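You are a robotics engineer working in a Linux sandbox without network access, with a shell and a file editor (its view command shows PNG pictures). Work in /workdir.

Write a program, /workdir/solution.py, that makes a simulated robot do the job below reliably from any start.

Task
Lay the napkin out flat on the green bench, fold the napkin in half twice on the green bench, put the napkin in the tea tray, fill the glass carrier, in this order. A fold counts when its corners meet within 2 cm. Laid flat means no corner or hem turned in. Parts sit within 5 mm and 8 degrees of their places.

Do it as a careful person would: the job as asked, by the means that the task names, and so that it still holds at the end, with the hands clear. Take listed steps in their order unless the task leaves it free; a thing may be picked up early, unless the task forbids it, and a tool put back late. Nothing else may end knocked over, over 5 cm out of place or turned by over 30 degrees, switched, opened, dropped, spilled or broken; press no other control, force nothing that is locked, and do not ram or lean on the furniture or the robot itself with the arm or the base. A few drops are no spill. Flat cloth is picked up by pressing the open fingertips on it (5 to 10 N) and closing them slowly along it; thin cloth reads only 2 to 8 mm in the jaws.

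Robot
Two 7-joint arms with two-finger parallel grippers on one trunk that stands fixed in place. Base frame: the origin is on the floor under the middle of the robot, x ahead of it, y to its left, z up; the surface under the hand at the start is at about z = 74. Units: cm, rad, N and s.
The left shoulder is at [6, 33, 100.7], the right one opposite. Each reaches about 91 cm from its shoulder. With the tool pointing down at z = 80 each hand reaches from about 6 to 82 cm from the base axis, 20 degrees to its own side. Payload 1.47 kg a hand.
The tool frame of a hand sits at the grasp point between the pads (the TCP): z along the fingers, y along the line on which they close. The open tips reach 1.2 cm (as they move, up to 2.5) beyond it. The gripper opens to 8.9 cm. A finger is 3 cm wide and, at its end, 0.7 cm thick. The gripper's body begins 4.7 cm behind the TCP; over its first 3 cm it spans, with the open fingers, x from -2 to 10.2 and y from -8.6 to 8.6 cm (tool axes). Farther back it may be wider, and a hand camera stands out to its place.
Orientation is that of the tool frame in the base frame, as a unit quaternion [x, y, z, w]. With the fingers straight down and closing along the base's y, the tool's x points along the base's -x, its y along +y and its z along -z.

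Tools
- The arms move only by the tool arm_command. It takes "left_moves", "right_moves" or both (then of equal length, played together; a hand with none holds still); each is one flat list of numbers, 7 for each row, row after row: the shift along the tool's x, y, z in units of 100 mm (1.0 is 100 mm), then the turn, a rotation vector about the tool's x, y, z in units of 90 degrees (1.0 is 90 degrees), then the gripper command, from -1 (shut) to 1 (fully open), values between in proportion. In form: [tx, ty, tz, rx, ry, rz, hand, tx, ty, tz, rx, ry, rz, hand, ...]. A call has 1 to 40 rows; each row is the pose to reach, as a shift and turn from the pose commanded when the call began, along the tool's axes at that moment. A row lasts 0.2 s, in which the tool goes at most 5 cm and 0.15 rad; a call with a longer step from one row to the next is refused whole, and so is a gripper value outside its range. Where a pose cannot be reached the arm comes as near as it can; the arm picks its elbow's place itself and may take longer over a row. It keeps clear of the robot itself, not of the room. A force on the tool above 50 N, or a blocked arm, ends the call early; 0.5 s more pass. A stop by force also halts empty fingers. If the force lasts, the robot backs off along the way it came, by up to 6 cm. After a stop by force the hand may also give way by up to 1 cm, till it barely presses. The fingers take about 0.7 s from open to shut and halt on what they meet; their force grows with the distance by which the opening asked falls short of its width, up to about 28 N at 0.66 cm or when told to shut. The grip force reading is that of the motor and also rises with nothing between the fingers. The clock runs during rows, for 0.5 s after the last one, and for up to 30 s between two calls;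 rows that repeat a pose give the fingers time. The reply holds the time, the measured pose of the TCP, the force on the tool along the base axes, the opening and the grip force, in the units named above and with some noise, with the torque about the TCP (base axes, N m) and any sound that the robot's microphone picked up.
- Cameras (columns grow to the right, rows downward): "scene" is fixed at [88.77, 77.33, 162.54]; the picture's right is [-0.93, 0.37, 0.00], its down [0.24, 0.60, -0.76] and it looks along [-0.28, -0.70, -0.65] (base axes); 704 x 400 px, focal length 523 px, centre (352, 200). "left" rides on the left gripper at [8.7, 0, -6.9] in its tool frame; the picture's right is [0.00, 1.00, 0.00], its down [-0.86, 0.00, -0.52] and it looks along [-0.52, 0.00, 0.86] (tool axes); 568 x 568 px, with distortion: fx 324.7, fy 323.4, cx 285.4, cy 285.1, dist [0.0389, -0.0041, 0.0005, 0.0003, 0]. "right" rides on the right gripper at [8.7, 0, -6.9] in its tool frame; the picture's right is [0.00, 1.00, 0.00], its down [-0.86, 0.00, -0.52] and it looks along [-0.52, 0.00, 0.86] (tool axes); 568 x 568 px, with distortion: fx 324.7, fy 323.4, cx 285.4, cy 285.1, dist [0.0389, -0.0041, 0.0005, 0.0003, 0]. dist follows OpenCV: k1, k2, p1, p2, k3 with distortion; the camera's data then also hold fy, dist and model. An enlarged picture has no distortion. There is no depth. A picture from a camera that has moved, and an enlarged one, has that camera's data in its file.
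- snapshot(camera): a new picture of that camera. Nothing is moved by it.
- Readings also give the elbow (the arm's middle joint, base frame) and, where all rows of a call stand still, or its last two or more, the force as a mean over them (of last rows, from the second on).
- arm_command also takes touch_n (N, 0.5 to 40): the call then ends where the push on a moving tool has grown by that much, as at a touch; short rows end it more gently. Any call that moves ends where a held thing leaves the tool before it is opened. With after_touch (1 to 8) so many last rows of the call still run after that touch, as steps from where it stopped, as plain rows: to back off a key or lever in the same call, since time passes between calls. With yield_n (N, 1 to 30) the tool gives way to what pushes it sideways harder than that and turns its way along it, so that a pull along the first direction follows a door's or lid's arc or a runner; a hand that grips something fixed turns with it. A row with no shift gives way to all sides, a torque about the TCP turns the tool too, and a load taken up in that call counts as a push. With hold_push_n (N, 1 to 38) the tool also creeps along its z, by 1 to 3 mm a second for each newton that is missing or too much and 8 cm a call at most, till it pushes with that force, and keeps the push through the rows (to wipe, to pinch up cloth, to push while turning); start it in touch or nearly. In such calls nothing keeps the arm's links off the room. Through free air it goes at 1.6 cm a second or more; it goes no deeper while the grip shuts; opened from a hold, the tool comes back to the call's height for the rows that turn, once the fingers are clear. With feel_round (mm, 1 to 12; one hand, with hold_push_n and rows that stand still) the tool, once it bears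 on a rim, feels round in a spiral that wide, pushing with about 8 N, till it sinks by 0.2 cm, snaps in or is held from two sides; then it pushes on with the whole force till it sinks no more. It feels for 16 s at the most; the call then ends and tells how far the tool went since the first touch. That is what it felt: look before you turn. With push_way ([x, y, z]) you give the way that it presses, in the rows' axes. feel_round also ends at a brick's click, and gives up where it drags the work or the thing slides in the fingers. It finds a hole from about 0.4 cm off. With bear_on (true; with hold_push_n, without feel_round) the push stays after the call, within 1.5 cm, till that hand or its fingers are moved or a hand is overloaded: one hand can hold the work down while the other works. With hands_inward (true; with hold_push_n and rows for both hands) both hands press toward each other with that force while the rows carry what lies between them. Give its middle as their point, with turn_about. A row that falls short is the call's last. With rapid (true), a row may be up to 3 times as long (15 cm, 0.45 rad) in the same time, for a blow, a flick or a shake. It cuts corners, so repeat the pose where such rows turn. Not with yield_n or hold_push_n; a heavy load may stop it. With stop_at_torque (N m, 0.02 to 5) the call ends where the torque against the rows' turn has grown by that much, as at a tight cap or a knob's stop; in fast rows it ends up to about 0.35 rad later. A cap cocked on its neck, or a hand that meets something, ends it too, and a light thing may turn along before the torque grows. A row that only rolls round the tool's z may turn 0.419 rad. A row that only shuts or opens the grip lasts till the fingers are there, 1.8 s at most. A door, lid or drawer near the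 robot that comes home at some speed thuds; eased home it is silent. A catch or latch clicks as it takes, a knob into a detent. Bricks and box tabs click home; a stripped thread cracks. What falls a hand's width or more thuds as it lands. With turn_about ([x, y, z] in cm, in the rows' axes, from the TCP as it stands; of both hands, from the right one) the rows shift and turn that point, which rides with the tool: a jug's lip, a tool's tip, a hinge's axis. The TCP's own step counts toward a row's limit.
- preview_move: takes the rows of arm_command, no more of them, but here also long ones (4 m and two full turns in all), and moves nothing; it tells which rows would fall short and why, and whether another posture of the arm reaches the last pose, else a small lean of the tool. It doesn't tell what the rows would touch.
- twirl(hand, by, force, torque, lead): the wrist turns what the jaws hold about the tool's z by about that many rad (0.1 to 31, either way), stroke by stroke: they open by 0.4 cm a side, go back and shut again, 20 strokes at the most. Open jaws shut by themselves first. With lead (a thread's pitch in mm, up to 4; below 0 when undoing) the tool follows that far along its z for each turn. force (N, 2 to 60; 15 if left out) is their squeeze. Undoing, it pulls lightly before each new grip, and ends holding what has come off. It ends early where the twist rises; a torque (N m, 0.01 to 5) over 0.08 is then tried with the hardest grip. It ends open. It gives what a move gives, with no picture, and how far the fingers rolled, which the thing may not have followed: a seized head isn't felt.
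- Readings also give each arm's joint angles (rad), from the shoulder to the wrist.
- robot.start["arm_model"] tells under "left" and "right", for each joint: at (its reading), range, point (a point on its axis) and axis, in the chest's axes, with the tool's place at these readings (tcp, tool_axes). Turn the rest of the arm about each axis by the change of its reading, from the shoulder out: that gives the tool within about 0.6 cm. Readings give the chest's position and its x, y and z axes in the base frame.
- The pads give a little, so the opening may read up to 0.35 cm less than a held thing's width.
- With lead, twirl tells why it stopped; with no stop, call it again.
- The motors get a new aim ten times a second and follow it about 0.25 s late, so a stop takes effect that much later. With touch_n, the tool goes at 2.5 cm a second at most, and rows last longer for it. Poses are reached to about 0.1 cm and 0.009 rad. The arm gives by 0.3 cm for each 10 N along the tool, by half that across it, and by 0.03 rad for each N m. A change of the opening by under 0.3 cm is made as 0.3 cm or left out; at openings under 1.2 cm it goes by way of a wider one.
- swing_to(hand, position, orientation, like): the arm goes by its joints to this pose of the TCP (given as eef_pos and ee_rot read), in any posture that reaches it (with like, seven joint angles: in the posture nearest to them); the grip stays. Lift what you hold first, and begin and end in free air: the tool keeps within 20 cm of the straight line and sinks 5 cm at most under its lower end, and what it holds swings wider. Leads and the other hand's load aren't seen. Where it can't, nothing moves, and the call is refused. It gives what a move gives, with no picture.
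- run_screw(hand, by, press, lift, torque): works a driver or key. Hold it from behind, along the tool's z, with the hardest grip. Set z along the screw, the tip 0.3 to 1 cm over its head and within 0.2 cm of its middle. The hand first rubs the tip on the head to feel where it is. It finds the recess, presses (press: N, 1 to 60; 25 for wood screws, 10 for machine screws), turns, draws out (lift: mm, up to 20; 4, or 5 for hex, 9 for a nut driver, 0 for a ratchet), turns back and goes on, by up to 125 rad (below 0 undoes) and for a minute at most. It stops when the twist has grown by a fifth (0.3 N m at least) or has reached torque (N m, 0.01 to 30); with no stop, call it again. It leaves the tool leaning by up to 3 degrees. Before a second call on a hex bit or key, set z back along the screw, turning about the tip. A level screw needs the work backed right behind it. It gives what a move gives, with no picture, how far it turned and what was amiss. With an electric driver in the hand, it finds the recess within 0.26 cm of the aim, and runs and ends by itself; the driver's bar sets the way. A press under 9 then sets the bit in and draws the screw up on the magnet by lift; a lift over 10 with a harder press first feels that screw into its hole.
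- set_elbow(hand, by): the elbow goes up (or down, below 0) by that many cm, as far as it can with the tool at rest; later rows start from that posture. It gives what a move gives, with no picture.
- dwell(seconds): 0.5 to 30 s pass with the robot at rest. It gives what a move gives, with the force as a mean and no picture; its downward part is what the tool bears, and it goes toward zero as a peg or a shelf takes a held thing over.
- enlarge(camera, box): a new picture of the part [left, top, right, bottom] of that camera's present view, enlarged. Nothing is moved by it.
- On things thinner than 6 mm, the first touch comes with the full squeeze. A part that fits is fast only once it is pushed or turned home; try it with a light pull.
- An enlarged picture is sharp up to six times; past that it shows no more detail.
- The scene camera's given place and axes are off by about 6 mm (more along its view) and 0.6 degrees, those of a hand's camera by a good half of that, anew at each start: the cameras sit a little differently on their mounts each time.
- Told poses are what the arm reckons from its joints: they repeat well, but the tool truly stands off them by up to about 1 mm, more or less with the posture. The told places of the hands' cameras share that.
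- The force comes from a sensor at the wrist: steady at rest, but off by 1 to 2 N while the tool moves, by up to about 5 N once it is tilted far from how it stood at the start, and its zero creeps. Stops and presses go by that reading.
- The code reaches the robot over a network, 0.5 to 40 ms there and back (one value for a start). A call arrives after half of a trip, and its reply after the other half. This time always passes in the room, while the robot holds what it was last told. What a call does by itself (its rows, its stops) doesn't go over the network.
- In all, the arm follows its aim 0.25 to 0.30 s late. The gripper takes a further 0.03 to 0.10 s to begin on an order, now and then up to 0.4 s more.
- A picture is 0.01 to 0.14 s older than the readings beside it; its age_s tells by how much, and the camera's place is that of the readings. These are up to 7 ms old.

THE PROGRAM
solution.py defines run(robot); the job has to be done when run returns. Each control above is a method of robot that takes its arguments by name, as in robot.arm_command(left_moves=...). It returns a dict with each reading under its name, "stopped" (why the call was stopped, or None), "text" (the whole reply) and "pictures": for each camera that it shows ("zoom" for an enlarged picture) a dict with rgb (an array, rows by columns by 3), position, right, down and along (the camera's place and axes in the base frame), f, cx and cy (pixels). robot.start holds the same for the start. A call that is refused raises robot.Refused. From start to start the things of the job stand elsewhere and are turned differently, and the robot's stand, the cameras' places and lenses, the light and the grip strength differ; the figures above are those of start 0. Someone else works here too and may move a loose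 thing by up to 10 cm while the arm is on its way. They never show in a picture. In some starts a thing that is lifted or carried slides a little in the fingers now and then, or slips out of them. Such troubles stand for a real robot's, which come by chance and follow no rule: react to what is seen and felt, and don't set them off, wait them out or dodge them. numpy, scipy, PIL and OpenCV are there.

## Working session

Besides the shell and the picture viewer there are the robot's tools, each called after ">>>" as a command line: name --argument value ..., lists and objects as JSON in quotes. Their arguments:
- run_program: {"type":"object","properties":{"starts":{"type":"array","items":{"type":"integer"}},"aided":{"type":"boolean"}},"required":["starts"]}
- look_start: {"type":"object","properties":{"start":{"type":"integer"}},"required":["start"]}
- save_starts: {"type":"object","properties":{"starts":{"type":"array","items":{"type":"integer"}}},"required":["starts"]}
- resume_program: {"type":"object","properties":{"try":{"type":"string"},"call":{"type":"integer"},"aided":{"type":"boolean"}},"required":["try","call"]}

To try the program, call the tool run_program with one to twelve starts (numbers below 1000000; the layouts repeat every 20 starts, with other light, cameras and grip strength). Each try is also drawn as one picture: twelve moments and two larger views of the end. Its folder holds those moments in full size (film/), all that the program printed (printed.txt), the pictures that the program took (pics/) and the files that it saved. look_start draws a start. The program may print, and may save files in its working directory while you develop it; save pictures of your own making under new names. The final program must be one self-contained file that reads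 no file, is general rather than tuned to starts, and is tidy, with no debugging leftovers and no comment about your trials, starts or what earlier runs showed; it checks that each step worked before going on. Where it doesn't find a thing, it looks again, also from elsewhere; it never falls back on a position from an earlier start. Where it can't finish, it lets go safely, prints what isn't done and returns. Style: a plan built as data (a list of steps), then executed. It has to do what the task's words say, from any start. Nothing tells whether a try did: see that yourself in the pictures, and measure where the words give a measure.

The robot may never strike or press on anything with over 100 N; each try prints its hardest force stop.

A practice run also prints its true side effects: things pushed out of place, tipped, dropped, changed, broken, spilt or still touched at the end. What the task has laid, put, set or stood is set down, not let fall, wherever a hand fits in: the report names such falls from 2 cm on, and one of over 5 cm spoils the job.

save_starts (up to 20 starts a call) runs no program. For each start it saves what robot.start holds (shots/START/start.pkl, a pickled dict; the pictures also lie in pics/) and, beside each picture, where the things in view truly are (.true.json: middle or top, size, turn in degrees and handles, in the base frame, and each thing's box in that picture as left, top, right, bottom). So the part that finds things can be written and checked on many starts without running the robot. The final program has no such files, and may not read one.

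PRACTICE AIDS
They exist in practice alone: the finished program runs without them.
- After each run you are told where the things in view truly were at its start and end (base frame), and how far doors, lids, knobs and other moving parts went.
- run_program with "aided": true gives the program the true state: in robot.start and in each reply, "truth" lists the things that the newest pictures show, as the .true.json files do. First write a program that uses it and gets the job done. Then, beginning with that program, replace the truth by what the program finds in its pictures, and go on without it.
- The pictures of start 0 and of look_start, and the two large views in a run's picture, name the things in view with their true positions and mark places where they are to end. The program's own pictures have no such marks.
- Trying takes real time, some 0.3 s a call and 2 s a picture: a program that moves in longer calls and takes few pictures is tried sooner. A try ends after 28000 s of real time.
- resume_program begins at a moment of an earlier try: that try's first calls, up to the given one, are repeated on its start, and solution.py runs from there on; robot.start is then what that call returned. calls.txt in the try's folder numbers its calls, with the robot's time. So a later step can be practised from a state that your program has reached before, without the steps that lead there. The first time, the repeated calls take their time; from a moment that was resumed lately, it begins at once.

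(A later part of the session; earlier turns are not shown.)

```bash
cd /workdir; cat parts/p7_pinch.py parts/p6_bench.py
```

```text
# ---------------------------------------------------------------- pinching cloth
PINCH = 3.2                         # opening of the jaws for a pinch at a corner: a wider pleat turns the hem in
SPREAD = 0.6                        # the jaws open this much wider to draw the pleat flat again
ALONG, INSIDE = 2.2, 1.6            # the middle of that pinch: along one hem, and in from it
LEANS = sorted(range(-42, 43, 7), key=abs)


@dataclass(eq=False)
class Hold:
    """How a hand takes the napkin: its pose with the open fingertips on the cloth."""
    pose: Pose
    cost: float = 0.0
    tip: Tip = None
    way: float = None       # heading of the finger that moves; None if both close on the middle
    trail: float = 0.0      # how far the fingers lean back along the cloth as they lay it down

    @property
    def pleat(self):
        return self.pose.grip / 2

    def outward(self, pose):
        """The way in which the moving finger opens when the hand is at a pose."""
        return np.zeros(2) if self.way is None else unit(self.way + pose.yaw - self.pose.yaw)

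    def with_jaws(self, pose, grip):
        """A pose with the jaws opened or shut."""
        return pose.but(xy=pose.xy + self.outward(pose) * (grip - pose.grip) / 2, grip=grip)

    def raking(self, pose, grip):
        """A pose with the jaws opened or shut and the fingertips as high as before."""
        return self.with_jaws(pose, grip).raised(tip_length(grip) - tip_length(pose.grip))

    def carried_to(self, pose):
        """The hold after the shut hand has carried it to a pose."""
        turn, pose = pose.yaw - self.pose.yaw, self.with_jaws(pose, self.pose.grip)
        tip = replace(self.tip, xy=pose.tip[:2] + turned(self.tip.xy - self.pose.tip[:2], turn),
                      hems=tuple(hem + turn for hem in self.tip.hems))
        return Hold(pose, 0.0, tip, self.way + turn)


class Fingers:
    """Pinches pleats in the napkin, and lets them go again."""

    def __init__(self, arms, bench):
        self.arms, self.bench = arms, bench

    def pressing(self, hand, xy, yaw, grip, leans=LEANS, play=2.0):
        """The most upright hold, if any, with both fingertips on the bench or in the tray and room for the hand."""
        posts, holds, tray = self.bench.posts(), [], self.bench.tray
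        fingers = xy + np.linspace(-0.5, 0.5, 5)[:, None] * (grip + 1.4) * unit(yaw + 90)
        outside = square_distance(fingers, tray[:2], tray[2], TRAY_HALF)
        if outside.min() < 0 and outside.max() > -1:
            return None
        yaw = bearing(hand, xy) + (yaw - bearing(hand, xy)) % 360
        for lean in leans:
            pose = Pose(0, 0, 0, yaw, *(lean * unit(yaw)), grip).over(0, self.bench.surface(xy)).tip_at(xy)
            ends = [pose.but(xy=pose.xy + side * play * unit(yaw + 90)) for side in (1, -1)]
            if len(holds) < 3 and all(within_reach(hand, end) for end in ends + [pose.over(6)]):
                room = min(clearance(pose, posts), distance_from(posts, arm_points(hand, pose)) - 4.5)
                holds.append(Hold(pose, abs(lean) / 20 + 2 * max(0.0, 1.0 - room) if room > 0.25 else np.inf))
        best = min(holds, key=lambda hold: hold.cost, default=None)
        return best if best and np.isfinite(best.cost) else None

    def options(self, hand, tip):
        """The ways for a hand to pinch a tip, with the jaws closing along one of its hems."""
        holds, wider = [], 0.0 if tip.is_corner or tip.missing is not None else 1.3
        for side, turn in itertools.product((0, 1), (90, 270)):
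            hem = tip.hems[side]
            xy = tip.xy + (ALONG + 0.8 * wider) * unit(hem) + INSIDE * unit(hem + 90 - 180 * side)
            hold = self.pressing(hand, xy, hem + 180 + turn, PINCH + wider)
            if hold:
                cost = hold.cost + abs(hold.pose.yaw - 150) / 400 + 2 * tip.cramped[side]
                holds.append(Hold(hold.pose, cost, tip, hem + 180))
        return holds

    def aim(self, hand, hold):
        """The hold corrected by a close look, or None if the cloth is no longer there."""
        if hold.tip.shared is not None:     # the outline may be that of a lower layer
            return hold
        cloth = Cloth(Map(self.arms.look(hand), hold.tip.xy, 12, BENCH + 0.2, cell=0.06))
        trace_cloth(cloth, "aim", [hold.tip.xy, hold.pose.tip[:2]])  # DBG
        if not cloth.found:
            return None
        tips = [tip for tip in cloth.tips() if tip.is_corner
                and norm(tip.xy - hold.tip.xy) < (2.5 if tip.match > 0.9 else 1.2)]
        places = np.array([tip.xy for tip in tips]) if tips else cloth.outline
        shift = places[norm(places - hold.tip.xy).argmin()] - hold.tip.xy
        trace("   aim", hand, shift, [round(t.match, 2) for t in tips])  # DBG
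        if norm(shift) > 2.5:
            return None
        if not tips:        # an edge that stands off the bench shows aside
            shift = shift * (0.0 if hold.tip.is_corner else 0.5)
        aimed = replace(hold, tip=replace(hold.tip, xy=hold.tip.xy + shift),
                        pose=hold.pose.but(xy=hold.pose.xy + shift))
        return aimed if clearance(aimed.pose, self.bench.posts()) > 0.15 else hold

    def approach(self, holds):
        """Bring the hands over their holds."""
        return self.arms.travel({hand: hold.pose.over(5.5) for hand, hold in holds.items()})

    def touch_down(self, poses, thickness=0.05):
        """Set the fingertips on the cloth. Returns the poses that the hands then have, or None."""
        if self.arms.move({hand: pose.raised(1.4) for hand, pose in poses.items()},
                          {**{hand: pose.raised(thickness) for hand, pose in poses.items()}, "step": 0.5}):
            return None
        return {hand: self.arms.pose(hand) for hand in poses}

    def pinch(self, holds):
        """Press the fingertips on the cloth, close them and lift a little. Returns the holds that took."""
        arms, down = self.arms, self.touch_down({hand: hold.pose for hand, hold in holds.items()})
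        if down:
            shut = {hand: holds[hand].with_jaws(pose, 0.0) for hand, pose in down.items()}
            arms.move({**down, "rows": 3}, {**shut, "rows": 4}, hold_push_n=7)
        arms.move({hand: arms.pose(hand).raised(2.5) for hand in holds}, step=1.5)
        trace("   lifted", [arms.width(h) for h in holds])  # DBG
        return self.still_held(holds, 0.1)

    def gather(self, holds):
        """Pinch several layers at once. The jaws shut off the bench, or they would squeeze the lowest one out."""
        arms, down = self.arms, self.touch_down({hand: hold.pose for hand, hold in holds.items()}, 0.25)
        if down:
            arms.move(*({hand: holds[hand].raking(pose, between(pose.grip, 1.8, share)) for hand, pose in down.items()}
                        for share in (0, 0, 0, 0.15, 0.3, 0.45, 0.6, 0.8, 1, 1)), hold_push_n=9)
            trace_gaps("   gathered %s" % [(arms.width(h), arms.force(h)[2]) for h in holds])  # DBG
            arms.move({hand: arms.pose(hand).raised(0.5 + 0.03 * arms.force(hand)[2]) for hand in holds})
            arms.move({hand: arms.pose(hand).but(grip=0.0).over(0.4, self.bench.surface(hold.pose.tip[:2]))
                       for hand, hold in holds.items()})
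            trace_gaps("   shut %s" % [arms.width(h) for h in holds])  # DBG
        return self.still_held(holds)

    def still_held(self, holds, least=0.07):
        """The holds that are firm. The other hands open, lest a thread of the cloth goes along with them."""
        arms = self.arms
        weak = {hand: arms.pose(hand).but(grip=2.0) for hand in holds
                if arms.grip[hand] == 0 and arms.width(hand) <= least}
        if weak:
            arms.move({**weak, "rows": 2})
        return {hand: hold for hand, hold in holds.items() if arms.holds(hand)}

    def iron(self, holds, pull=0.0):
        """Press the pleats on the bench and open the fingers on them, which draws them flat; then pull."""
        arms = self.arms
        arms.move({hand: arms.pose(hand).over(0.1, self.bench.surface(arms.pose(hand).tip[:2])) for hand in holds},
                  step=0.8)
        down = {hand: arms.pose(hand) for hand in holds}
        spread = {hand: hold.with_jaws(down[hand], hold.pose.grip + SPREAD).but(z=down[hand].z - 0.25)
                  for hand, hold in holds.items()}
        pulled = {hand: pose.but(xy=pose.xy + pull * holds[hand].outward(pose)) for hand, pose in spread.items()}
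        arms.move({**down, "rows": 2}, {**spread, "rows": 4}, {**pulled, "step": 0.9}, hold_push_n=4)
        trace("   ironed", [(arms.pose(h).z, arms.force(h)) for h in holds])  # DBG
        arms.move({hand: arms.pose(hand).over(5) for hand in holds}, step=2.0)

    def smooth(self, holds):
        """Open the jaws with the fingertips bearing lightly on the cloth, which draws wide pleats flat."""
        arms, shut = self.arms, {hand: self.arms.pose(hand) for hand in holds}

        def opened(share, height):
            return {hand: holds[hand].with_jaws(pose, share * holds[hand].pose.grip)
                    .over(height - 0.15, self.bench.surface(pose.tip[:2])) for hand, pose in shut.items()}

        arms.move(*({**opened(share, height), "rows": 2, "step": 1.5}
                    for share, height in ((0, 0.4), (0.25, 0.1), (0.5, 0), (0.75, 0), (1, 0), (1, 0))))
        trace("   ironed", [(arms.force(h), arms.pose(h).z) for h in holds])  # DBG
        arms.move({hand: arms.pose(hand).raised(5) for hand in holds}, step=2.0)

    def wipe(self, hand, hold):
        """Hold the cloth down with one finger and wipe along it with the other, till the jaws are open."""
        arms, start = self.arms, hold.raking(hold.pose, 1.3)
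        if arms.travel({hand: start.over(4)}):
            down = self.touch_down({hand: start})
            if down:
                grips = np.interp(range(13), (2, 11), (start.grip, hold.pose.grip))
                arms.move(*({hand: hold.raking(down[hand], grip)} for grip in grips), hold_push_n=6)
            arms.move({hand: arms.pose(hand).raised(3)}, step=1.5)

    def stroke(self, strokes, push=4.0):
        """Press shut fingers on the cloth and slide it, each hand from one place to another."""
        poses = {}
        for hand, (start, end) in strokes.items():
            holds = [self.pressing(hand, start, yaw, 0.0) for yaw in range(0, 360, 30)]
            holds = [hold for hold in holds if hold and clearance(hold.pose.tip_at(end), self.bench.posts()) > 0.25]
            if holds:
                poses[hand] = min(holds, key=lambda hold: hold.cost + abs(hold.pose.yaw - 150) / 100).pose
        trace("   stroke", {h: (strokes[h][1] - strokes[h][0], p.numbers[3:6]) for h, p in poses.items()})  # DBG
        arms = self.arms
        if poses and arms.travel({hand: pose.over(4) for hand, pose in poses.items()}):
            down = self.touch_down(poses)
            if down:
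                arms.move({**down, "rows": 3}, {**{hand: pose.tip_at(strokes[hand][1]) for hand, pose in down.items()},
                                                "step": 0.8}, hold_push_n=push)
                trace("   stroked", [arms.force(h) for h in poses])  # DBG
            arms.move({hand: arms.pose(hand).raised(3) for hand in poses}, step=1.5)

    def give_up(self):
        """Lower whatever cloth is still held as far as there is room, and let it go."""
        arms, low = self.arms, {}
        for hand in filter(arms.holds, HANDS):
            pose, posts = arms.pose(hand), self.bench.posts()
            low[hand] = next((pose.over(height) for height in (1, 3, 6, 10, 15)
                              if clearance(pose.over(height).but(grip=3), posts) > 1), pose)
        if low:
            arms.move(low, step=3.0)
        self.still_held(dict.fromkeys(HANDS), least=OPEN)


# ---------------------------------------------------------------- what stands where
class Bench:
    """Finds the things on the bench and remembers where they were last seen."""

    def __init__(self, arms):
        self.arms = arms
        self.napkin = self.tray = self.carrier = None
        self.glasses = []           # those that stand on the bench
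        self.filled = set()         # the rings of the carrier that hold one
        self.front = 0.0            # x of the bench's front edge
        self.strays = []            # where the last view seemed to show a thing out of place
        self.known = False          # whether all this is up to date

    def posts(self, without=None):
        """Everything that a hand must keep clear of, as upright cylinders."""
        posts = [(*glass, GLASS_RADIUS, GLASS_RIM) for glass in self.glasses if glass is not without]
        posts += [(*ring, FLOOR_RADIUS, RING_HEIGHT + WIRE) for ring in ring_places(self.carrier)]
        posts += [(*ring_places(self.carrier)[ring], GLASS_RADIUS, GLASS_RIM + SEAT) for ring in self.filled]
        posts.append((*self.carrier[:2], 1.5, HANDLE_TOP - 0.3))
        corners = square(self.tray[:2], self.tray[2], TRAY_HALF - 0.4)
        for a, b in zip(corners, np.roll(corners, 1, 0)):
            posts += [(*point, 0.55, TRAY_RIM) for point in np.linspace(a, b, 26)[1:-1]]
        return np.array(posts)

    def surface(self, xy):
        """The height of what lies under a place."""
        return TRAY_FLOOR if square_distance(xy, self.tray[:2], self.tray[2], TRAY_HALF) < 0 else BENCH

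    def view_pose(self, hand, centre, height, yaw):
        """The pose, if any, that has the camera this high over a place and the fingers beside it."""
        for tilt in (16, 22, 10, 4):
            pose = Pose(0, 0, 0, yaw, *(-tilt * unit(yaw)))
            eye = at_height(centre + 0.01 * height * (tilt - 16) * unit(yaw), BENCH + height)
            pose = Pose(*(eye - pose.axes @ CAMERA), yaw, *pose.lean)
            if within_reach(hand, pose):
                return pose
        return None

    def view(self, hand, centre, height, yaws):
        """Look down on a place, from the first of the yaws that the arm reaches, else from nearby."""
        arms, other = self.arms, HANDS[hand == "left"]
        if not arms.holds(other) and norm(arms.pose(other).xy - centre) < 28:
            arms.park(other)
        for back, yaw in itertools.product(sorted(range(27, -13, -3), key=abs), yaws):
            pose = self.view_pose(hand, centre - back * unit(bearing(hand, centre)), height, yaw)
            if pose is None or arms.holds(other) and gap_between({hand: pose, other: arms.pose(other)}) < 6:
                continue
            if arms.travel({hand: pose.but(grip=0.0) if arms.holds(hand) else pose}):
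                return arms.look(hand)
        raise Failure("no view of the bench could be reached")

    def handy_yaws(self, hand, yaws=(90, 180, 270)):
        return sorted(yaws, key=lambda yaw: abs(yaw - self.arms.pose(hand).yaw))

    def survey(self):
        """Find everything from several sides, and from that the errors of the hands' cameras."""
        scene = View(self.arms.robot.start["pictures"]["scene"])
        middle = np.array([50.0, -15.0])
        cloth = Cloth(Map(scene, middle, 45, BENCH + 2, cell=0.25))
        heap = cloth.centre if cloth.found else middle
        tray, carrier = find_tray(scene, middle, 70), find_carrier(scene, middle, 45)
        tray = heap - (0, 30) if tray is None else tray[:2]
        carrier = heap + (0, 30) if carrier is None else carrier[:2]
        trace("scene", heap, tray, carrier)  # DBG
        self.napkin = heap if self.napkin is None else self.napkin
        self.arms.aside["right"] = tray[1] - 4
        beside = np.array([(self.front_in(scene, heap) + carrier[0]) / 2, carrier[1]])
        tour = [("left", beside, 36, 45), ("left", carrier, 24, 150), ("left", beside, 36, 260)]
        turns = self.handy_yaws("right", (70, 270))
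        tour += [("right", tray, 42, turns[0]), ("right", (tray + heap) / 2, 30, 180),
                 ("right", heap + (0, 6), 45, turns[1])]
        search = [("left", np.array([x, y]), 45, 180) for x, y in ((33, 15), (33, 0), (58, 20), (58, 0))]
        search += [("right", np.array([x, y]), 45, 180) for x, y in ((45, -55), (58, -35), (45, -15))]
        views = []
        for count, (hand, centre, height, yaw) in enumerate(tour + search, 1):
            views.append((hand, self.view(hand, centre, height, [yaw, 180])))
            if count >= len(tour) and self.take_stock(views):
                self.known = True
                return
        if self.tray is None:
            raise Failure("the tray or the carrier was not found")
        self.known = True

    def take_stock(self, views):
        """Calibrate the cameras on these views and note what they show. True if nothing is missing."""
        trays, carriers = ([find(view, view.place[:2], 35) for _, view in views] for find in (find_tray, find_carrier))
        trays, carriers = borne_out(trays), borne_out(carriers)
        if trays is None or carriers is None:
            return False
        self.arms.mounts = calibrate([(hand, view, landmarks(view, tray, carrier))
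                                      for (hand, view), tray, carrier in zip(views, trays, carriers)])
        views = [View(view.picture, self.arms.mounts[hand]) for hand, view in views]
        trays, carriers = ([pose for view, rough in zip(views, roughs) if rough is not None
                            and (pose := find(view, rough[:2], 25)) is not None]
                           for find, roughs in ((find_tray, trays), (find_carrier, carriers)))
        if not trays or not carriers:
            return False
        self.tray = trays[0]
        self.note_carrier(carriers[0])
        seen = np.reshape([glass for view in views for glass in find_glasses(view, view.place[:2], 35)
                           if norm(glass - ring_places(self.carrier)).min() > 4.5], (-1, 2))
        self.glasses = []
        for glass in seen:
            same = seen[norm(seen - glass) < 1]
            if len(same) > 1 and all(norm(glass - known) > 4 for known in self.glasses):
                self.glasses.append(same.mean(0))
        self.front = min(self.front_in(view, view.place[:2]) for view in views)
        trace("stock", self.arms.mounts, "rms %.3f" % calibrate.rms, self.tray, self.carrier, self.glasses, self.front)  # DBG
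        return len(self.glasses) + len(self.filled) >= 4

    def front_in(self, view, near):
        """The least x at which a view shows the green bench."""
        chart = Map(view, near, 40, cell=0.5)
        green = ndimage.binary_opening(bare_bench(chart), iterations=2)
        return chart.grid[largest_patch(green, green)][:, 0].min(initial=near[0])

    def note_carrier(self, pose):
        """Note the carrier's pose, with its rings numbered as before. Returns whether it has stayed put."""
        old = pose if self.carrier is None else self.carrier
        self.carrier = np.array([*pose[:2], old[2] + wrap(pose[2] - old[2], 90)])
        return norm(ring_places(self.carrier) - ring_places(old)).max() < 2

    def shows_stray(self, view):
        """Follow the tray in a view. Returns whether it seems to show a glass or the carrier in a new place."""
        near = view.place[:2]
        tray, carrier = find_tray(view, near), find_carrier(view, near, 35)
        if tray is not None and norm(tray[:2] - self.tray[:2]) > 0.6:
            trace("   tray now", tray, self.tray)  # DBG
            self.tray = tray
        known, before = np.vstack([*self.glasses, ring_places(self.carrier)]), self.strays
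        # Seen aslant, the foot of a glass can pass for its mouth.
        self.strays = [glass for glass in find_glasses(view, near, 35)
                       if 1.5 + 0.2 * norm(glass - near) < norm(glass - known).min() < 12]
        if carrier is not None and 1.5 < norm(carrier[:2] - self.carrier[:2]) < 15:
            self.strays.append(carrier[:2])
        if self.strays: trace("   strays", self.strays, near)  # DBG
        if any(norm(place - other) < 1.5 for place in self.strays for other in before):
            raise Moved("a glass or the carrier has been moved")
        return bool(self.strays)

    def see_napkin(self, hand="right", whole=True, height=45.0, z=BENCH + 0.2):
        """The napkin as seen from above, whole if it can be."""
        best = None
        for attempt, shift in enumerate([(0, 0), (0, 0), (8, 0), (-8, 0), (0, -20), (0, 20)]):
            order = np.roll(self.handy_yaws(hand), -attempt)
            view = self.view(hand, self.napkin + shift, height + 3 * min(attempt, 2), order)
            if self.shows_stray(view) and attempt == 0:
                continue
            cloth = Cloth(Map(view, view.place[:2], 40, z, cell=0.2))
            if cloth.found:
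                self.napkin = (cloth.outline.min(0) + cloth.outline.max(0)) / 2
                cloth = Cloth(Map(view, self.napkin, 28, z), self.front + 1.5)
                trace_cloth(cloth)  # DBG
                if cloth.found and (cloth.whole or not whole):
                    return cloth
                if cloth.found and best is not None:
                    return max(best, cloth, key=lambda seen: seen.area)
                best = cloth if cloth.found else None
        raise Failure("the napkin was not found")

    def see_both_ways(self, height, z, aside=(0, 0)):
        """The napkin from above with the hand turned two opposite ways, so that the camera's errors cancel."""
        views = [self.view("right", self.napkin + aside, height, [yaw]) for yaw in self.handy_yaws("right", (90, 270))]
        try:
            for view in views:
                self.shows_stray(view)
        except Moved:
            self.survey()
        cloths = [Cloth(Map(view, self.napkin, 26, z), self.front + 1.5) for view in views]
        if not all(cloth.found for cloth in cloths):
            raise Failure("the napkin is no longer where it lay")
        for cloth in cloths: trace_cloth(cloth, "both")  # DBG
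        return cloths

    def free_spot(self):
        """The centre and turn at which the flat napkin has most room and is well in reach."""
        posts = self.posts()
        nearest = max(32.0, self.front + 3.0) + NAPKIN / 2
        margins = posts[:, 2] + 0.8 * (posts[:, 3] > TRAY_RIM)

        def merit(spot):
            room = (square_distance(posts[:, :2], spot[:2], spot[2], NAPKIN / 2) - margins).min()
            return min(room, 2 + 0.2 * (room - 2)) - 0.1 * (spot[0] - nearest) - 0.04 * abs(spot[2])

        spots = itertools.product(nearest + np.arange(0, 4, 1.5),
                                  np.arange(self.tray[1] + 24, self.tray[1] + 48, 0.25), range(-10, 11, 2))
        spot = max(map(np.array, spots), key=merit)
        return spot[:2], spot[2]
```

```bash
cd /workdir; cat parts/p3_cloth.py parts/pa_glasses.py
```

```text
# ---------------------------------------------------------------- the napkin in a picture
@dataclass(eq=False)
class Tip:
    """A place on the napkin's outline where a hand could pinch it."""
    xy: np.ndarray
    hems: tuple             # headings of the outline from there, the anticlockwise one first
    cramped: tuple = (0, 0)  # for each hem, how far the outline strays from it where a pinch would be
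    match: float = 0.0      # how well the checks there fit a corner of the napkin
    stripes: tuple = (0, 0)  # for each hem of that corner, 1 if it carries a stripe
    due: np.ndarray = None  # at a spread napkin's corner, where its hems would meet
    missing: float = None   # and how far the cloth stays short of that
    shared: int = None      # at a folded napkin's corner, the hem that leads to the other corner to be taken

    @property
    def is_corner(self):
        return self.match > 0.78

    @property
    def doubt(self):
        """0 for a clean corner of the napkin, more for one that is rumpled or turned in."""
        return min(4.0, 15 * max(0.0, 0.93 - self.match)) + 2 * max(0.0, (self.missing or 0.0) - 0.5)

    @property
    def opening(self):
        return (self.hems[1] - self.hems[0]) % 360

    @property
    def outward(self):
        return self.hems[0] + self.opening / 2 + 180


@dataclass
class Weave:
    """Tells where the points of a smooth layer of the napkin lie, from the crossings of its stripes."""
    fit: RBFInterpolator
    found: np.ndarray       # the crossings that were found, in cm along the stripes
    origin: np.ndarray = None

    @property
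    def is_complete(self):
        return len(self.found) >= 95 and np.allclose(np.ptp(self.found, axis=0), 9 * CHECK)

    @property
    def margins(self):
        """With the origin in the napkin's middle: how far its far and left hems lie beyond their last stripes."""
        return self.origin + NAPKIN / 2 - self.found.max(0)

    @property
    def corners(self):
        return self.at(square(0, 0, NAPKIN / 2))

    @property
    def skew(self):
        """By how much the diagonal from near left is longer than the other."""
        return norm(self.corners[0] - self.corners[2]) - norm(self.corners[1] - self.corners[3])

    def at(self, points):
        """The places of points, given in cm along the stripes from the origin, ahead and to the left."""
        return self.fit(self.origin + np.reshape(points, (-1, 2))).reshape(np.shape(points))

    def local(self, places):
        """The points that lie at these places."""
        points = self.found.mean(0) - self.origin
        back = np.linalg.inv(self.at(points + np.eye(2)) - self.at(points))
        for _ in range(7):
            points = points + (places - self.at(points)) @ back
        return points


class Cloth:
    """The napkin as one map shows it: its mask, outline and tips."""

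    def __init__(self, chart, front=0.0):
        self.chart = chart
        warm = (chart.blur(chart.pale, 0.08) > 0.065) & (chart.blur(chart.red - chart.blue, 0.08) > 0.04)
        red = chart.blur(chart.red, 0.15)
        dots = (red > 0.34) & (red - chart.blur(red, 1.0) > 0.08) & (chart.light > -1.2) & chart.seen
        mask = warm & (chart.light > -1.1) & chart.seen & (chart.grid[..., 0] > front)
        mask = ndimage.binary_opening(mask & (chart.distance(dots) < 4.0), iterations=2)
        self.mask = largest_patch(mask, dots)
        self.area = self.mask.sum() * chart.cell ** 2
        self.found = self.area > 25 and dots[self.mask].mean() > 0.02
        if self.found:
            self.centre = chart.grid[self.mask].mean(0)
            self.outline = chart.outline(self.mask)
            fingers = (chart.light < -0.9) & (chart.blur(chart.blue - chart.red, 0.2) < 0.25)
            hidden = np.pad(~chart.seen[1:-1, 1:-1], 1, constant_values=True)
            hidden |= ndimage.binary_opening(fingers & ~self.mask, iterations=round(0.6 / chart.cell))
            self.whole = chart.distance(hidden)[self.mask].min() > 0.4

    def tips(self):
        """The pointed places of the outline."""
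        line = self.outline
        ahead, behind = np.roll(line, -16, 0) - line, np.roll(line, 16, 0) - line
        angle = (heading(behind) - heading(ahead)) % 360
        sharpest = angle == ndimage.minimum_filter1d(angle, 21, mode="wrap")
        return [self.tip(index) for index in np.flatnonzero(sharpest & (angle < 140))]

    def edges(self):
        """Places all along the outline."""
        return [self.plain_tip(index) for index in range(0, len(self.outline), 30)]

    def corners(self):
        """Where the hems of a spread-out napkin meet or would meet, anticlockwise from near left."""
        line, tips, corners = self.outline, self.tips(), []
        box = cv2.boxPoints(cv2.minAreaRect(line.astype(np.float32)))
        for way in sorted(heading(box - box.mean(0)), key=lambda way: (way - 90) % 360):
            index = (line @ unit(way)).argmax()
            arms = [line[(index + side * np.arange(45, 125)) % len(line)] for side in (1, -1)]
            ways = np.array([arm[40:].mean(0) - arm[:40].mean(0) for arm in arms])
            point = crossing(arms[0].mean(0), ways[0], arms[1].mean(0), ways[1])
            tip = min(tips, key=lambda tip: norm(tip.xy - point) - 2 * tip.match, default=None)
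            missing = max(0.0, (point - line[index]) @ unit(way))
            if tip is None or (not tip.is_corner and missing > 1.0) or norm(tip.xy - point) > 3:
                tip = self.plain_tip(norm(line - point).argmin())
            if tip.match < 0.85 and missing < 1.6:
                tip = replace(tip, xy=point, cramped=(0, 0))
            hems = tip.hems if tip.match > 0.9 else tuple(heading(ways))
            corners.append(replace(tip, hems=hems, due=point, missing=missing))
        return corners

    def worst_corner(self):
        """That corner of a spread-out napkin which is most turned in, judged by the weave if it shows."""
        tips = self.corners()
        if self.weave:
            tips = [replace(tip, due=due, missing=norm(self.outline - due).min() - 0.6 * (tip.match > 0.9))
                    for tip, due in zip(tips, self.weave.corners)]
        return max(tips, key=lambda tip: tip.missing)

    def checks(self, way, inset=0.0):
        """The checks of the top layer, followed outward from the middle; None if they are not regular."""
        red = self.chart.blur(self.chart.red, 0.3)
        peaks = (red == ndimage.maximum_filter(red, round(2.2 / self.chart.cell))) & (red > 0.3)
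        dots = cKDTree(self.chart.grid[peaks & (self.chart.distance(~self.mask) > inset)])
        if dots.n < 12:
            return None
        steps = CHECK * np.mgrid[-6:7, -6:7].reshape(2, -1).T
        places = dots.data[dots.query(self.centre)[1]] + steps @ unit(self.frame(way)[1] + np.array([0, 90]))
        for ring in (1, 2, 3, 4, 5, 6, 6, 6):
            gap, index = dots.query(places)
            near = (gap < 1.1) & (np.abs(steps).max(1) < (ring + 0.5) * CHECK)
            if near.sum() < 7:
                return None
            fit = RBFInterpolator(steps[near], dots.data[index[near]], smoothing=5)
            places = fit(steps)
        return Weave(fit, steps[near])

    @cached_property
    def weave(self):
        """The weave of a spread-out napkin, with the origin in its middle; None if it is not all in sight."""
        weave = self.checks(0)
        if weave is None or not weave.is_complete:
            return None
        # Of two opposite hems, one carries a stripe.
        middles = square((weave.found.min(0) + weave.found.max(0)) / 2, 0, (CHECK - STRIPE) / 2)
        return replace(weave, origin=middles[norm(weave.fit(middles) - self.centre).argmin()])

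    def top_layer(self, way, margins, size):
        """The weave of a folded napkin's top layer, with the origin in the corner ahead and to the left."""
        weave = self.checks(way, 1.8)
        if weave is None:
            return None
        middle = weave.found.mean(0)
        place = weave.fit(middle[None])[0]
        rough = middle + size - [self.depth(place, self.frame(way)[1] + turn) for turn in (180, 270)]
        return replace(weave, origin=rough + wrap(margins - rough, CHECK))

    def frame(self, way):
        """The middle, the turn (near to way) and the two sizes of the napkin, taken as a rectangle."""
        turn = way + wrap(cv2.minAreaRect(self.outline.astype(np.float32))[2] - way, 90)
        axes = unit(turn + np.array([0, 90]))
        low, high = np.percentile(self.outline @ axes.T, (9, 91), axis=0)
        return (low + high) / 2 @ axes, turn, high - low

    def ends_of_side(self, way):
        """The two ends of that side of the napkin which faces a way, the right one first."""
        middle, turn, size = self.frame(way)
        axes, ends = unit(turn + np.array([0, 90])), []
        for side in (-1, 1):
            local = (self.outline - middle) @ axes.T * (1, side)
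            short = size / 2 - local
            ahead, aside = (np.median(local[(np.abs(short[:, 1 - k] - 3.5) < 2) & (local[:, k] > 0), k]) for k in (0, 1))
            ends.append(middle + (ahead, side * aside) @ axes)
        return np.array(ends)

    def depth(self, point, way):
        """How far the outline lies from a point within it, going one way."""
        local = (self.outline - point) @ unit(way + np.array([0, 90])).T
        return np.median(local[(local[:, 0] > 0) & (np.abs(local[:, 1]) < 4), 0])

    def stray(self):
        """How far corners and hems lie from where the weave of a spread-out napkin puts them."""
        weave = self.weave if self.area > 0.92 * NAPKIN ** 2 else None
        if weave is None:
            return np.inf
        corners = square(0, 0, NAPKIN / 2)
        places = weave.at(np.linspace(corners, np.roll(corners, 1, 0), 30))
        stray = cKDTree(self.outline).query(places)[0]
        for tip in self.tips():     # a corner that shows all its checks is not turned in
            stray -= 0.6 * (tip.match > 0.9) * (norm(places - tip.xy) < 3)
        trace("   weave", len(weave.found), "area", self.area / NAPKIN ** 2, "corners", stray[0], "hems", stray[3:-3].max(0))  # DBG
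        return stray.max()

    def plain_tip(self, index):
        """The tip at an outline point, with the ways that the outline takes from there."""
        line = self.outline
        arms = [line[(index + way * np.arange(4, 64)) % len(line)] - line[index] for way in (1, -1)]
        hems = [heading(arm[20:40].mean(0) - arm[:15].mean(0)) for arm in arms]
        return Tip(line[index], tuple(hems), tuple(np.abs(arm @ unit(hem + 90)).mean()
                                                    for arm, hem in zip(arms, hems)))

    def tip(self, index):
        """Fit the checks beside an outline point to each kind of corner that the napkin has."""
        line = self.outline
        arms = [line[(index + way * np.arange(4, 24)) % len(line)] for way in (1, -1)]
        ways = np.array([arm[10:].mean(0) - arm[:10].mean(0) for arm in arms])
        ways /= norm(ways)[:, None]
        tip = self.plain_tip(index)
        if not 45 < (heading(ways[1]) - heading(ways[0])) % 360 < 130:
            return tip
        point = crossing(arms[0].mean(0), ways[0], arms[1].mean(0), ways[1])
        if norm(point - tip.xy) < 0.6:
            tip.xy = point
        steps = np.arange(0.2, 3.9, 0.2)
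        u, v = (axis.ravel() for axis in np.meshgrid(steps, steps))
        u, v = u[u + v < 6.0], v[u + v < 6.0]
        sides = [np.array([scale * unit(heading(way) + turn) for scale in (0.78, 0.9, 1.0, 1.08)
                           for turn in (-8, 0, 8)]) for way in ways]
        points = (tip.xy + u[:, None] * sides[0][:, None, None]
                  + v[:, None] * sides[1][None, :, None]).reshape(-1, len(u), 2)
        tone = np.interp(self.chart.sample(self.chart.red, points), (0.15, 0.31, 0.6), (0, 1, 2))
        tone -= tone.mean(1, keepdims=True)
        for first, second in itertools.product((0, 1), repeat=2):
            pattern = stripe_share(u, first) + stripe_share(v, second)
            pattern -= pattern.mean()
            match = (tone @ pattern / (norm(tone) * norm(pattern) + 1e-9)).max()
            if match > tip.match:
                tip.match, tip.stripes = match, (second, first)
        return tip


def stripe_share(distance, hem_is_striped):
    """1 on a stripe and 0 between stripes, at a distance from a hem."""
    middle = STRIPE / 2 if hem_is_striped else CHECK - STRIPE / 2
    return np.clip((STRIPE / 2 - np.abs(wrap(distance - middle, CHECK))) / 0.3 + 0.5, 0, 1)


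# ---------------------------------------------------------------- filling the carrier
GRIP_HEIGHT = GLASS_RIM - 0.6       # height of the TCP when it holds a standing glass
SEAT = 0.4                          # a glass stands this much higher in the carrier
CARRY = GRIP_HEIGHT + 18.0          # at this height the glass is clear of the carrier's handle


class Loader:
    """Stands the glasses in the rings of the carrier."""

    def __init__(self, arms, bench):
        self.arms, self.bench = arms, bench
        self.taken = None           # the hand that has a glass, and its pose where it took it

    def grip_pose(self, hand, xy, lean, opening, posts, liked):
        """The cheapest pose round a glass at xy, with its price; it is inf if there is none."""
        best = (np.inf, None)
        for yaw in bearing(hand, xy) + np.arange(30, 331, 6):
            pose = Pose(*xy, GRIP_HEIGHT + abs(lean) / 18, yaw, *(lean * unit(yaw)), opening)
            if within_reach(hand, pose) and within_reach(hand, pose.but(z=pose.z + 6)):
                room = clearance(pose.but(z=pose.z + SEAT), posts)
                price = 3 * max(0.0, 1.2 - room) + abs(yaw - liked) / 200 + norm(xy - SHOULDER[hand][:2]) / 50
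                if room > 0.15 and price < best[0]:
                    best = (price, pose)
        return best

    def choose(self):
        """The hand, glass and ring for the next move, and the poses at the glass and at the ring."""
        bench, rings = self.bench, ring_places(self.bench.carrier)
        if not bench.glasses:
            raise Moved("no glass was found standing on the bench")
        ring = max(set(range(4)) - bench.filled, key=lambda ring: rings[ring][0])
        for lean, hand in itertools.product((0, -6, 6, -12, 12, -18, 18, -24, 24), HANDS):
            price, place = self.grip_pose(hand, rings[ring], lean, 6.3, bench.posts(), 180)
            if place is not None:
                price, pick, glass = min(((*self.grip_pose(hand, glass, lean, 7.2, bench.posts(glass), place.yaw),
                                           glass) for glass in bench.glasses), key=lambda entry: entry[0])
                if pick is not None:
                    return hand, glass, ring, pick, place
        raise Failure("no glass and ring are both in reach")

    def load_glass(self):
        hand, glass, ring, pick, place = self.choose()
        trace("glass", hand, glass, ring, pick.numbers, place.numbers)  # DBG
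        self.take(hand, glass, pick)
        self.stand(hand, ring, place)

    def make_room(self):
        """Set aside the glasses that the swinging napkin could catch, and the carrier if it leaves no room."""
        bench = self.bench
        for _ in range(6):
            spot = (*bench.free_spot(), NAPKIN / 2)
            glass = min(bench.glasses, key=lambda glass: square_distance(glass, *spot), default=None)
            room = square_distance(ring_places(bench.carrier), *spot).min() - FLOOR_RADIUS
            trace("rooms", spot, room, [square_distance(g, *spot) - 3 for g in bench.glasses])  # DBG
            if glass is not None and square_distance(glass, *spot) < GLASS_RADIUS + 6.5:
                self.shift_glass(glass)
            elif room < 2.1:
                self.shift_carrier(min(8.0, 2 * (2.9 - room)))
            else:
                return

    def shift_carrier(self, length):
        """Lift the carrier by its handle, set it down farther to the left and look where it stands."""
        arms, bench, carrier = self.arms, self.bench, self.bench.carrier
        glasses, rings = np.reshape(bench.glasses, (-1, 2)), ring_places(carrier)
        shift = max(length * unit(np.arange(30, 121, 10)), key=lambda shift: 0.3 * shift[1]
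                    + min(8.5, norm(rings[:, None] + shift - glasses).min(initial=8.5)))
        pose = Pose(*carrier[:2], HANDLE_TOP - 0.3, 90 + wrap(carrier[2], 90), grip=6.0)
        if not arms.travel({"left": pose.raised(8)}) or self.lower("left", pose, 4) > 0.4:
            raise Moved("the hand did not get round the carrier's handle")
        pose = pose.but(grip=0.0)
        arms.move({"left": pose})
        trace("   handle", arms.width("left"), shift)  # DBG
        if arms.holds("left"):
            goal = pose.but(xy=pose.xy + shift)
            arms.move({"left": pose.raised(0.6)}, {"left": goal.raised(0.6)}, {"left": goal.raised(-0.1)},
                      step=0.5, touch_n=8)
        self.release("left")
        seen = find_carrier(bench.view("left", carrier[:2] + shift, 28, [150, 90]), carrier[:2] + shift, 20)
        trace("   carrier", seen)  # DBG
        if seen is None:
            raise Moved("the carrier is not where it was set down")
        bench.note_carrier(seen)

    def shift_glass(self, glass):
        """Stand a glass on the nearest free place beyond the others."""
        arms, bench = self.arms, self.bench
        posts = bench.posts(glass)
        places = [place for shift in itertools.product(range(-12, 25, 2), range(12, 40, 2))
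                  if (place := glass + shift)[0] > bench.front + 6 and 40 < norm(place - SHOULDER["left"][:2]) < 60
                  and (norm(posts[:, :2] - place) - posts[:, 2]).min() > 8]
        price, pose = self.grip_pose("left", glass, 0, 7.2, posts, 90)
        if pose is None or not places:
            raise Failure("a glass stands in the napkin's way")
        goal = pose.but(xy=min(places, key=lambda place: norm(place - glass)), z=pose.z - 0.5, grip=0.0)
        self.take("left", glass, pose)
        if not arms.travel({"left": self.over("left", goal)}) or self.lower("left", goal, 3) > 2.8:
            raise Failure("a glass could not be set aside")
        self.check_grip("left")
        self.release("left")
        bench.glasses.append(goal.xy)

    def over(self, hand, pose):
        return leant_to_reach(hand, pose.but(z=CARRY))

    def lower(self, hand, pose, touch):
        """Go straight down to a pose till something is felt. Returns how far above it the hand stopped."""
        self.arms.move({hand: pose.but(z=pose.z + 6)}, {hand: pose}, step=1.0, touch_n=touch)
        return self.arms.pose(hand).z - pose.z

    def rise(self, hand):
        pose = self.arms.pose(hand)
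        self.arms.move({hand: pose.but(z=max(pose.z, GRIP_HEIGHT + 6))}, {hand: self.over(hand, pose)}, step=2.5)

    def take(self, hand, glass, pose):
        """Look at a glass with the hand turned as it will grip it, so that the camera's errors cancel; lift it."""
        arms, bench = self.arms, self.bench
        seen = find_glasses(bench.view(hand, glass, 30, [pose.yaw, 180]), glass, 8)
        trace("   seen", seen)  # DBG
        if not any(norm(place - glass) < 1.2 for place in seen):
            raise Moved("a glass is no longer where it stood")
        pose = pose.but(xy=min(seen, key=lambda place: norm(place - glass)))
        if not arms.travel({hand: self.over(hand, pose)}) or self.lower(hand, pose, 4) > 0.4:
            raise Failure("the hand did not get round the glass")
        arms.move({hand: pose.but(grip=0.0)})
        self.taken = hand, pose
        trace("   gripped", arms.width(hand), arms.pose(hand).z)  # DBG
        if not 4.7 < arms.width(hand) < 5.9:
            raise Failure("the glass was not gripped")
        bench.glasses = [other for other in bench.glasses if other is not glass]
        self.rise(hand)

    def check_grip(self, hand):
        trace("   carrying", self.arms.width(hand), self.arms.force(hand))  # DBG
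        if self.arms.width(hand) < 4.5:
            raise Moved("a glass slipped from the fingers")

    def stand(self, hand, ring, pose):
        """Lower the glass into a ring till it stands on the carrier's floor, and let it go."""
        arms, bench = self.arms, self.bench
        self.check_grip(hand)
        carrier = find_carrier(bench.view(hand, bench.carrier[:2], 35, [pose.yaw, 180]), bench.carrier[:2], 20)
        trace("   carrier", carrier)  # DBG
        if carrier is None or not bench.note_carrier(carrier):
            raise Moved("the carrier is no longer where it stood")
        pose = pose.but(xy=ring_places(bench.carrier)[ring], z=pose.z + SEAT - 0.6, grip=0.0)
        if not arms.travel({hand: self.over(hand, pose)}):
            raise Failure("the hand did not get over the carrier")
        short = self.lower(hand, pose, 3)
        trace("   lowered", short, arms.force(hand), arms.pose(hand).xy - pose.xy)  # DBG
        self.check_grip(hand)
        if short > 2.8:
            raise Failure("a glass did not go into its ring")
        self.release(hand)
        bench.filled.add(ring)

    def release(self, hand):
        self.arms.move({hand: self.arms.pose(hand).but(grip=6.3), "rows": 3})
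        self.taken = None
        self.rise(hand)

    def give_up(self):
        """Stand a glass that is still held back where it came from."""
        if self.taken:
            hand, pose = self.taken
            if self.arms.holds(hand) and self.arms.pose(hand).z > pose.z + 0.5:
                self.rise(hand)
                pose = pose.but(z=pose.z - 0.5, grip=0.0)
                self.arms.travel({hand: self.over(hand, pose)})
                self.lower(hand, pose, 3)
            self.release(hand)
```

```bash
cd /workdir; cat dev/dbg.py; cat dev/f5.py; python3 dev/f5.py 'runs/077*' | head -80
```

```text
import time as _time, pickle as _pickle
np.set_printoptions(precision=2,suppress=True,linewidth=220)
_T0=_time.time(); DBG={'n':0,'robot':None,'truth':None,'t':0,'call':0}
def trace(*a):
    import re
    line=' '.join(['%.0f'%DBG['t']]+[str(v) for v in a])
    line=re.sub(r'np.float\d+\(([^)]*)\)',r'\1',line).replace('array(','').replace('])',']').replace("'",'')
    line=re.sub(r'(\d\.\d\d)\d+',r'\1',re.sub(r' +',' ',line)).replace('[ ','[').replace(' ,',',').replace(' ]',']')
    with open('log.txt','a') as f: print(line,file=f)
def truth(name='napkin'):
    return [t for t in DBG['truth'] or [] if t['name']==name]
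def own():
    t=truth(); return np.array(t[0]['own_corners']) if t else None
def trace_move(arms,goal):
    r=arms.reading; DBG['t']=r['time_s']
    odd=[l[:200] for l in r['text'].split('\n') if 'short' in l or 'sound' in l]
    with open('moves.txt','a') as f:
        print(DBG['call'],'%.1f'%r['time_s'],'real %.0f'%(_time.time()-_T0),*[f"{h[0]} {arms.pose(h).numbers[:6].round(1)} w{arms.width(h)} F{r[h+'_wrist_force']} J{np.degrees(r[h+'_joint angles']).round().astype(int)}" for h in goal],r['stopped'] or '',*odd,file=f)
    if odd or r['stopped'] and not ('as was asked' in r['stopped'] and min(g.z for g in goal.values())>100): trace('   !!',(r['stopped'] or '')[:90],*odd,*[g.numbers for g in goal.values()])
def trace_truth(tag):
    t=truth()
    if t: trace(tag,'call',DBG['call'],'truth',t[0]['own_corners'],t[0]['lies_open'],t[0]['top_z'])
def save(im,tag):
    DBG['n']+=1; cv2.putText(im,'%d %s t%.0f c%d'%(DBG['n'],tag,DBG['t'],DBG['call']),(4,im.shape[0]-6),0,0.5,(255,255,255),1,cv2.LINE_AA); cv2.imwrite('d%02d_%s.jpg'%(DBG['n'],tag),im)
def trace_cloth(c,tag='top',extra=()):
    save(draw_cloth(c,truth=own(),extra=extra),tag)
    if tag=='top': trace_truth('   seen area %.0f whole %s'%(c.area,c.found and c.whole))
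class Spy:
    def __init__(s,robot): s._r=robot; s.Refused=robot.Refused; s.start=robot.start; DBG['truth']=robot.start.get('truth'); DBG['t']=robot.start.get('time_s',0)
    def __getattr__(s,k):
        def call(**kw):
            DBG['call']+=1
            o=getattr(s._r,k)(**kw)
            if o.get('truth'):
                names={t['name'] for t in o['truth']}
                for t in o['truth']:
                    old=[u for u in DBG.setdefault('seen',[]) if u['name']==t['name']]
                    if t['name']!='napkin' and 'centre' in t and not any(norm(np.subtract(u['centre'],t['centre']))<0.7 for u in old):
                        if len(old)>=(4 if 'glass' == t['name'][-5:] else 1) and t['centre'][2]<81: trace('   MOVED',t['name'],t['centre'],t.get('tilt'),'call',DBG['call'])
                        DBG['seen'].append(t)
                DBG['truth']=o['truth']+[t for t in DBG['truth'] or [] if t['name'] not in names]
            return o
        return call
def trace_gaps(tag):
    C=own()
    if C is None: return
    D=norm(C[:,None]-C)
    trace(tag,'call',DBG['call'],C.tolist(),truth()[0]['lies_open'],truth()[0]['top_z'],'pairs',np.sort(D[np.triu_indices(4,1)])[[0,1,5]])
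def trace_fold(tag,c,way):
    trace_gaps(tag); trace('   frame',*c.frame(way),'area %.3f'%(c.area/NAPKIN**2),'mid',[t['centre'] for t in truth()])
    save(draw_cloth(Cloth(Map(c.chart.view,c.centre,20 if tag=='fold1' else 14,c.chart.z,cell=0.08 if tag=='fold1' else 0.056)),tips=[],truth=own()),tag)
def dump_views(tag,cloths,way,margins=None):
    DBG['v']=DBG.get('v',0)+1
    _pickle.dump(dict(tag=tag,way=way,margins=margins,exp=dict(EXP),t=DBG['t'],own=own(),truth=truth(),views=[({**c.chart.view.picture,'rgb':cv2.imencode('.png',c.chart.view.picture['rgb'])[1]},c.chart.view.place,c.chart.view.axes,c.centre,c.chart.z) for c in cloths]),open('views%02d_%s.pkl'%(DBG['v'],tag),'wb'))
import sys,re,glob,numpy as np,ast
np.set_printoptions(precision=1,suppress=True,linewidth=200,floatmode='fixed',sign=' ')
def C_of(l):
    m=re.search(r'\[\[.*?\]\]',l); return np.array(ast.literal_eval(m.group(0)))
for d in sorted(sum([glob.glob(g) for g in sys.argv[1:]],[])):
    o=None
    for l in open(d+'/log.txt'):
        w=l.split()
        if len(w)<2: continue
        if w[1]=='FLAT':
            C=C_of(l)[:,:2]; C=C-C.mean(0); o=[(C@v).argmax() for v in ((1,1),(-1,1),(-1,-1),(1,-1))]; n=0; C1=None
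        if o is None: continue
        if w[1]=='sides': sides=l.strip()[len(w[0])+7:]; n+=1
        if w[1]=='frame' and C1 is not None and n==0: fr=l.split('frame')[1].split('area')[0]
        if w[1]=='shut': wid=l.split('shut')[1].split('call')[0]
        if w[1]=='fold1' and 'pairs' in l: C1=C_of(l[l.index('call'):])[o]
        if w[1]=='hung' and w[2]=='way': way=float(w[3])
        if w[1]=='fold2' and 'pairs' in l and n:
            C=C_of(l[l.index('call'):])[o]
            u=np.array([np.cos(np.radians(way+180)),np.sin(np.radians(way+180))]); v=np.array([u[1],-u[0]]); P=(C-C[0])[:,:2]
            a,c=P@u,P@v; L=(C1[1]-C1[0])[:2]; R=(C1[2]-C1[3])[:2]
            print(d[5:],n,'W',np.array([a[1]-L[1],a[2]-a[3]+R[1]]),'fan',np.array([c[1]-L[0],c[2]-c[3]-R[0]]),'b,d',np.array([a[3],c[3]]),wid,sides[:75],fr); o=None
077_start141 1 W [ 0.5  0.5] fan [-0.1 -0.3] b,d [ 0.1 -0.8]  [0.29, 0.29]  -16.98 -0.08 [([36.73, -12.71], 91.82), ([49.46, -11.7], 89.44)]  [42.32 -11.86] 181.03 [17.24 33.83] 
077_start142 1 W [ 0.1  2.0] fan [-0.0 -1.4] b,d [-0.5 -1.7]  [0.27, 0.32]  -16.82 0.0 [([36.19, -11.72], 90.87), ([49.02, -11.22], 89.40)]  [41.98 -11.47] 179.18 [17.18 33.51] 
077_start142 2 W [ 0.2  2.0] fan [-0.3  2.1] b,d [-6.5 -1.2]  [0.32, 0.32]  -16.26 0.0 [([36.54, -11.56], 88.81), ([48.36, -10.85], 87.53)]  [42. -11.13] 179.15 [17.21 33.37] 
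077_start143 1 W [ 0.1  1.1] fan [ 0.7  0.2] b,d [-0.8 -0.5]  [0.24, 0.27]  -17.05 0.0 [([36.16, -20.11], 91.71), ([49.27, -19.62], 88.78)]  [41.89 -19.92] 179.76 [17.62 33.79] 
077_start143 2 W [ 0.3  1.9] fan [-0.3 -1.4] b,d [-0.6 -1.9]  [0.27, 0.27]  -16.48 0.0 [([36.64, -20.1], 87.32), ([48.75, -19.03], 87.22)]  [41.95 -19.76] 179.89 [17.13 33.63] 
077_start144 1 W [ 2.3  1.2] fan [-1.0 -0.7] b,d [-0.7  1.2]  [0.29, 0.24]  -17.22 -0.07 [([36.3, -23.97], 92.61), ([49.17, -23.1], 91.12)]  [42.22 -23.58] 179.42 [16.94 32.73] 
077_start145 1 W [ 1.7  1.3] fan [-2.8 -0.7] b,d [-0.7  0.5]  [0.29, 0.29]  -16.85 -0.11 [([35.79, -16.12], 85.93), ([48.48, -16.84], 87.27)]  [41.6 -17.17] 179.73 [17.12 33.12] 
077_start145 1 W [ 0.5  2.4] fan [ 0.4 -1.7] b,d [-1.6  0.9]  [0.29, 0.29]  -15.86 0.0 [([36.08, -16.23], 92.62), ([47.88, -16.79], 88.23)]  [42.13 -16.69] 180.23 [17.14 33.68] 
077_start146 1 W [ 1.0  1.2] fan [-0.8 -1.0] b,d [ 1.3  3.6]  [0.4, 0.28]  -16.72 0.0 [([35.96, -28.75], 90.99), ([48.58, -28.92], 93.18)]  [42.24 -29.65] 180.84 [16.99 34.52] 
077_start147 1 W [ 1.3  1.1] fan [-0.8 -0.3] b,d [-0.9 -0.7]  [0.25, 0.25]  -17.15 0.0 [([36.33, -25.7], 90.96), ([49.51, -24.94], 88.74)]  [42.06 -25.28] 180.35 [17.69 33.89] 
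077_start148 3 W [ 1.1  1.6] fan [-1.6 -0.8] b,d [-0.1  2.6]  [0.31, 0.28]  -16.85 0.0 [([36.48, -17.49], 84.06), ([49.17, -19.1], 85.49)]  [42.11 -17.91] 178.28 [17.12 32.92] 
077_start148 1 W [ 1.3  1.3] fan [-0.9 -0.9] b,d [-0.5  0.0]  [0.28, 0.31]  -15.46 0.0 [([35.57, -18.], 84.90), ([46.66, -19.49], 82.19)]  [41.72 -18.6] 176.55 [16.91 33.48] 
077_start150 1 W [ 1.5  1.1] fan [-0.1 -0.5] b,d [-0.4  1.1]  [0.29, 0.29]  -15.36 0.0 [([36.64, -14.25], 90.63), ([47.69, -14.53], 89.02)]  [42.6 -14.18] 182.00 [17.23 33.14] 
077_start151 1 W [ 0.9  1.6] fan [-1.5 -0.3] b,d [-0.4  3.0]  [0.37, 0.28]  -16.87 -0.20 [([36.77, -15.08], 86.12), ([49.45, -16.27], 87.19)]  [42.36 -15.99] 179.24 [17.2 33.33] 
077_start152 1 W [-0.2 -0.1] fan [ 0.3 -2.6] b,d [-0.7 -1.0]  [0.31, 0.28]  -16.83 0.0 [([36.79, -13.08], 91.23), ([49.67, -12.36], 89.01)]  [42.4 -12.76] 179.37 [17.2 33.53] 
077_start152 3 W [ 0.3  0.5] fan [-0.6 -0.4] b,d [-2.1  0.6]  [0.28, 0.28]  -15.94 0.0 [([36.44, -14.13], 87.52), ([47.68, -12.18], 89.19)]  [42.56 -12.9] 180.00 [17.31 33.61] 
```

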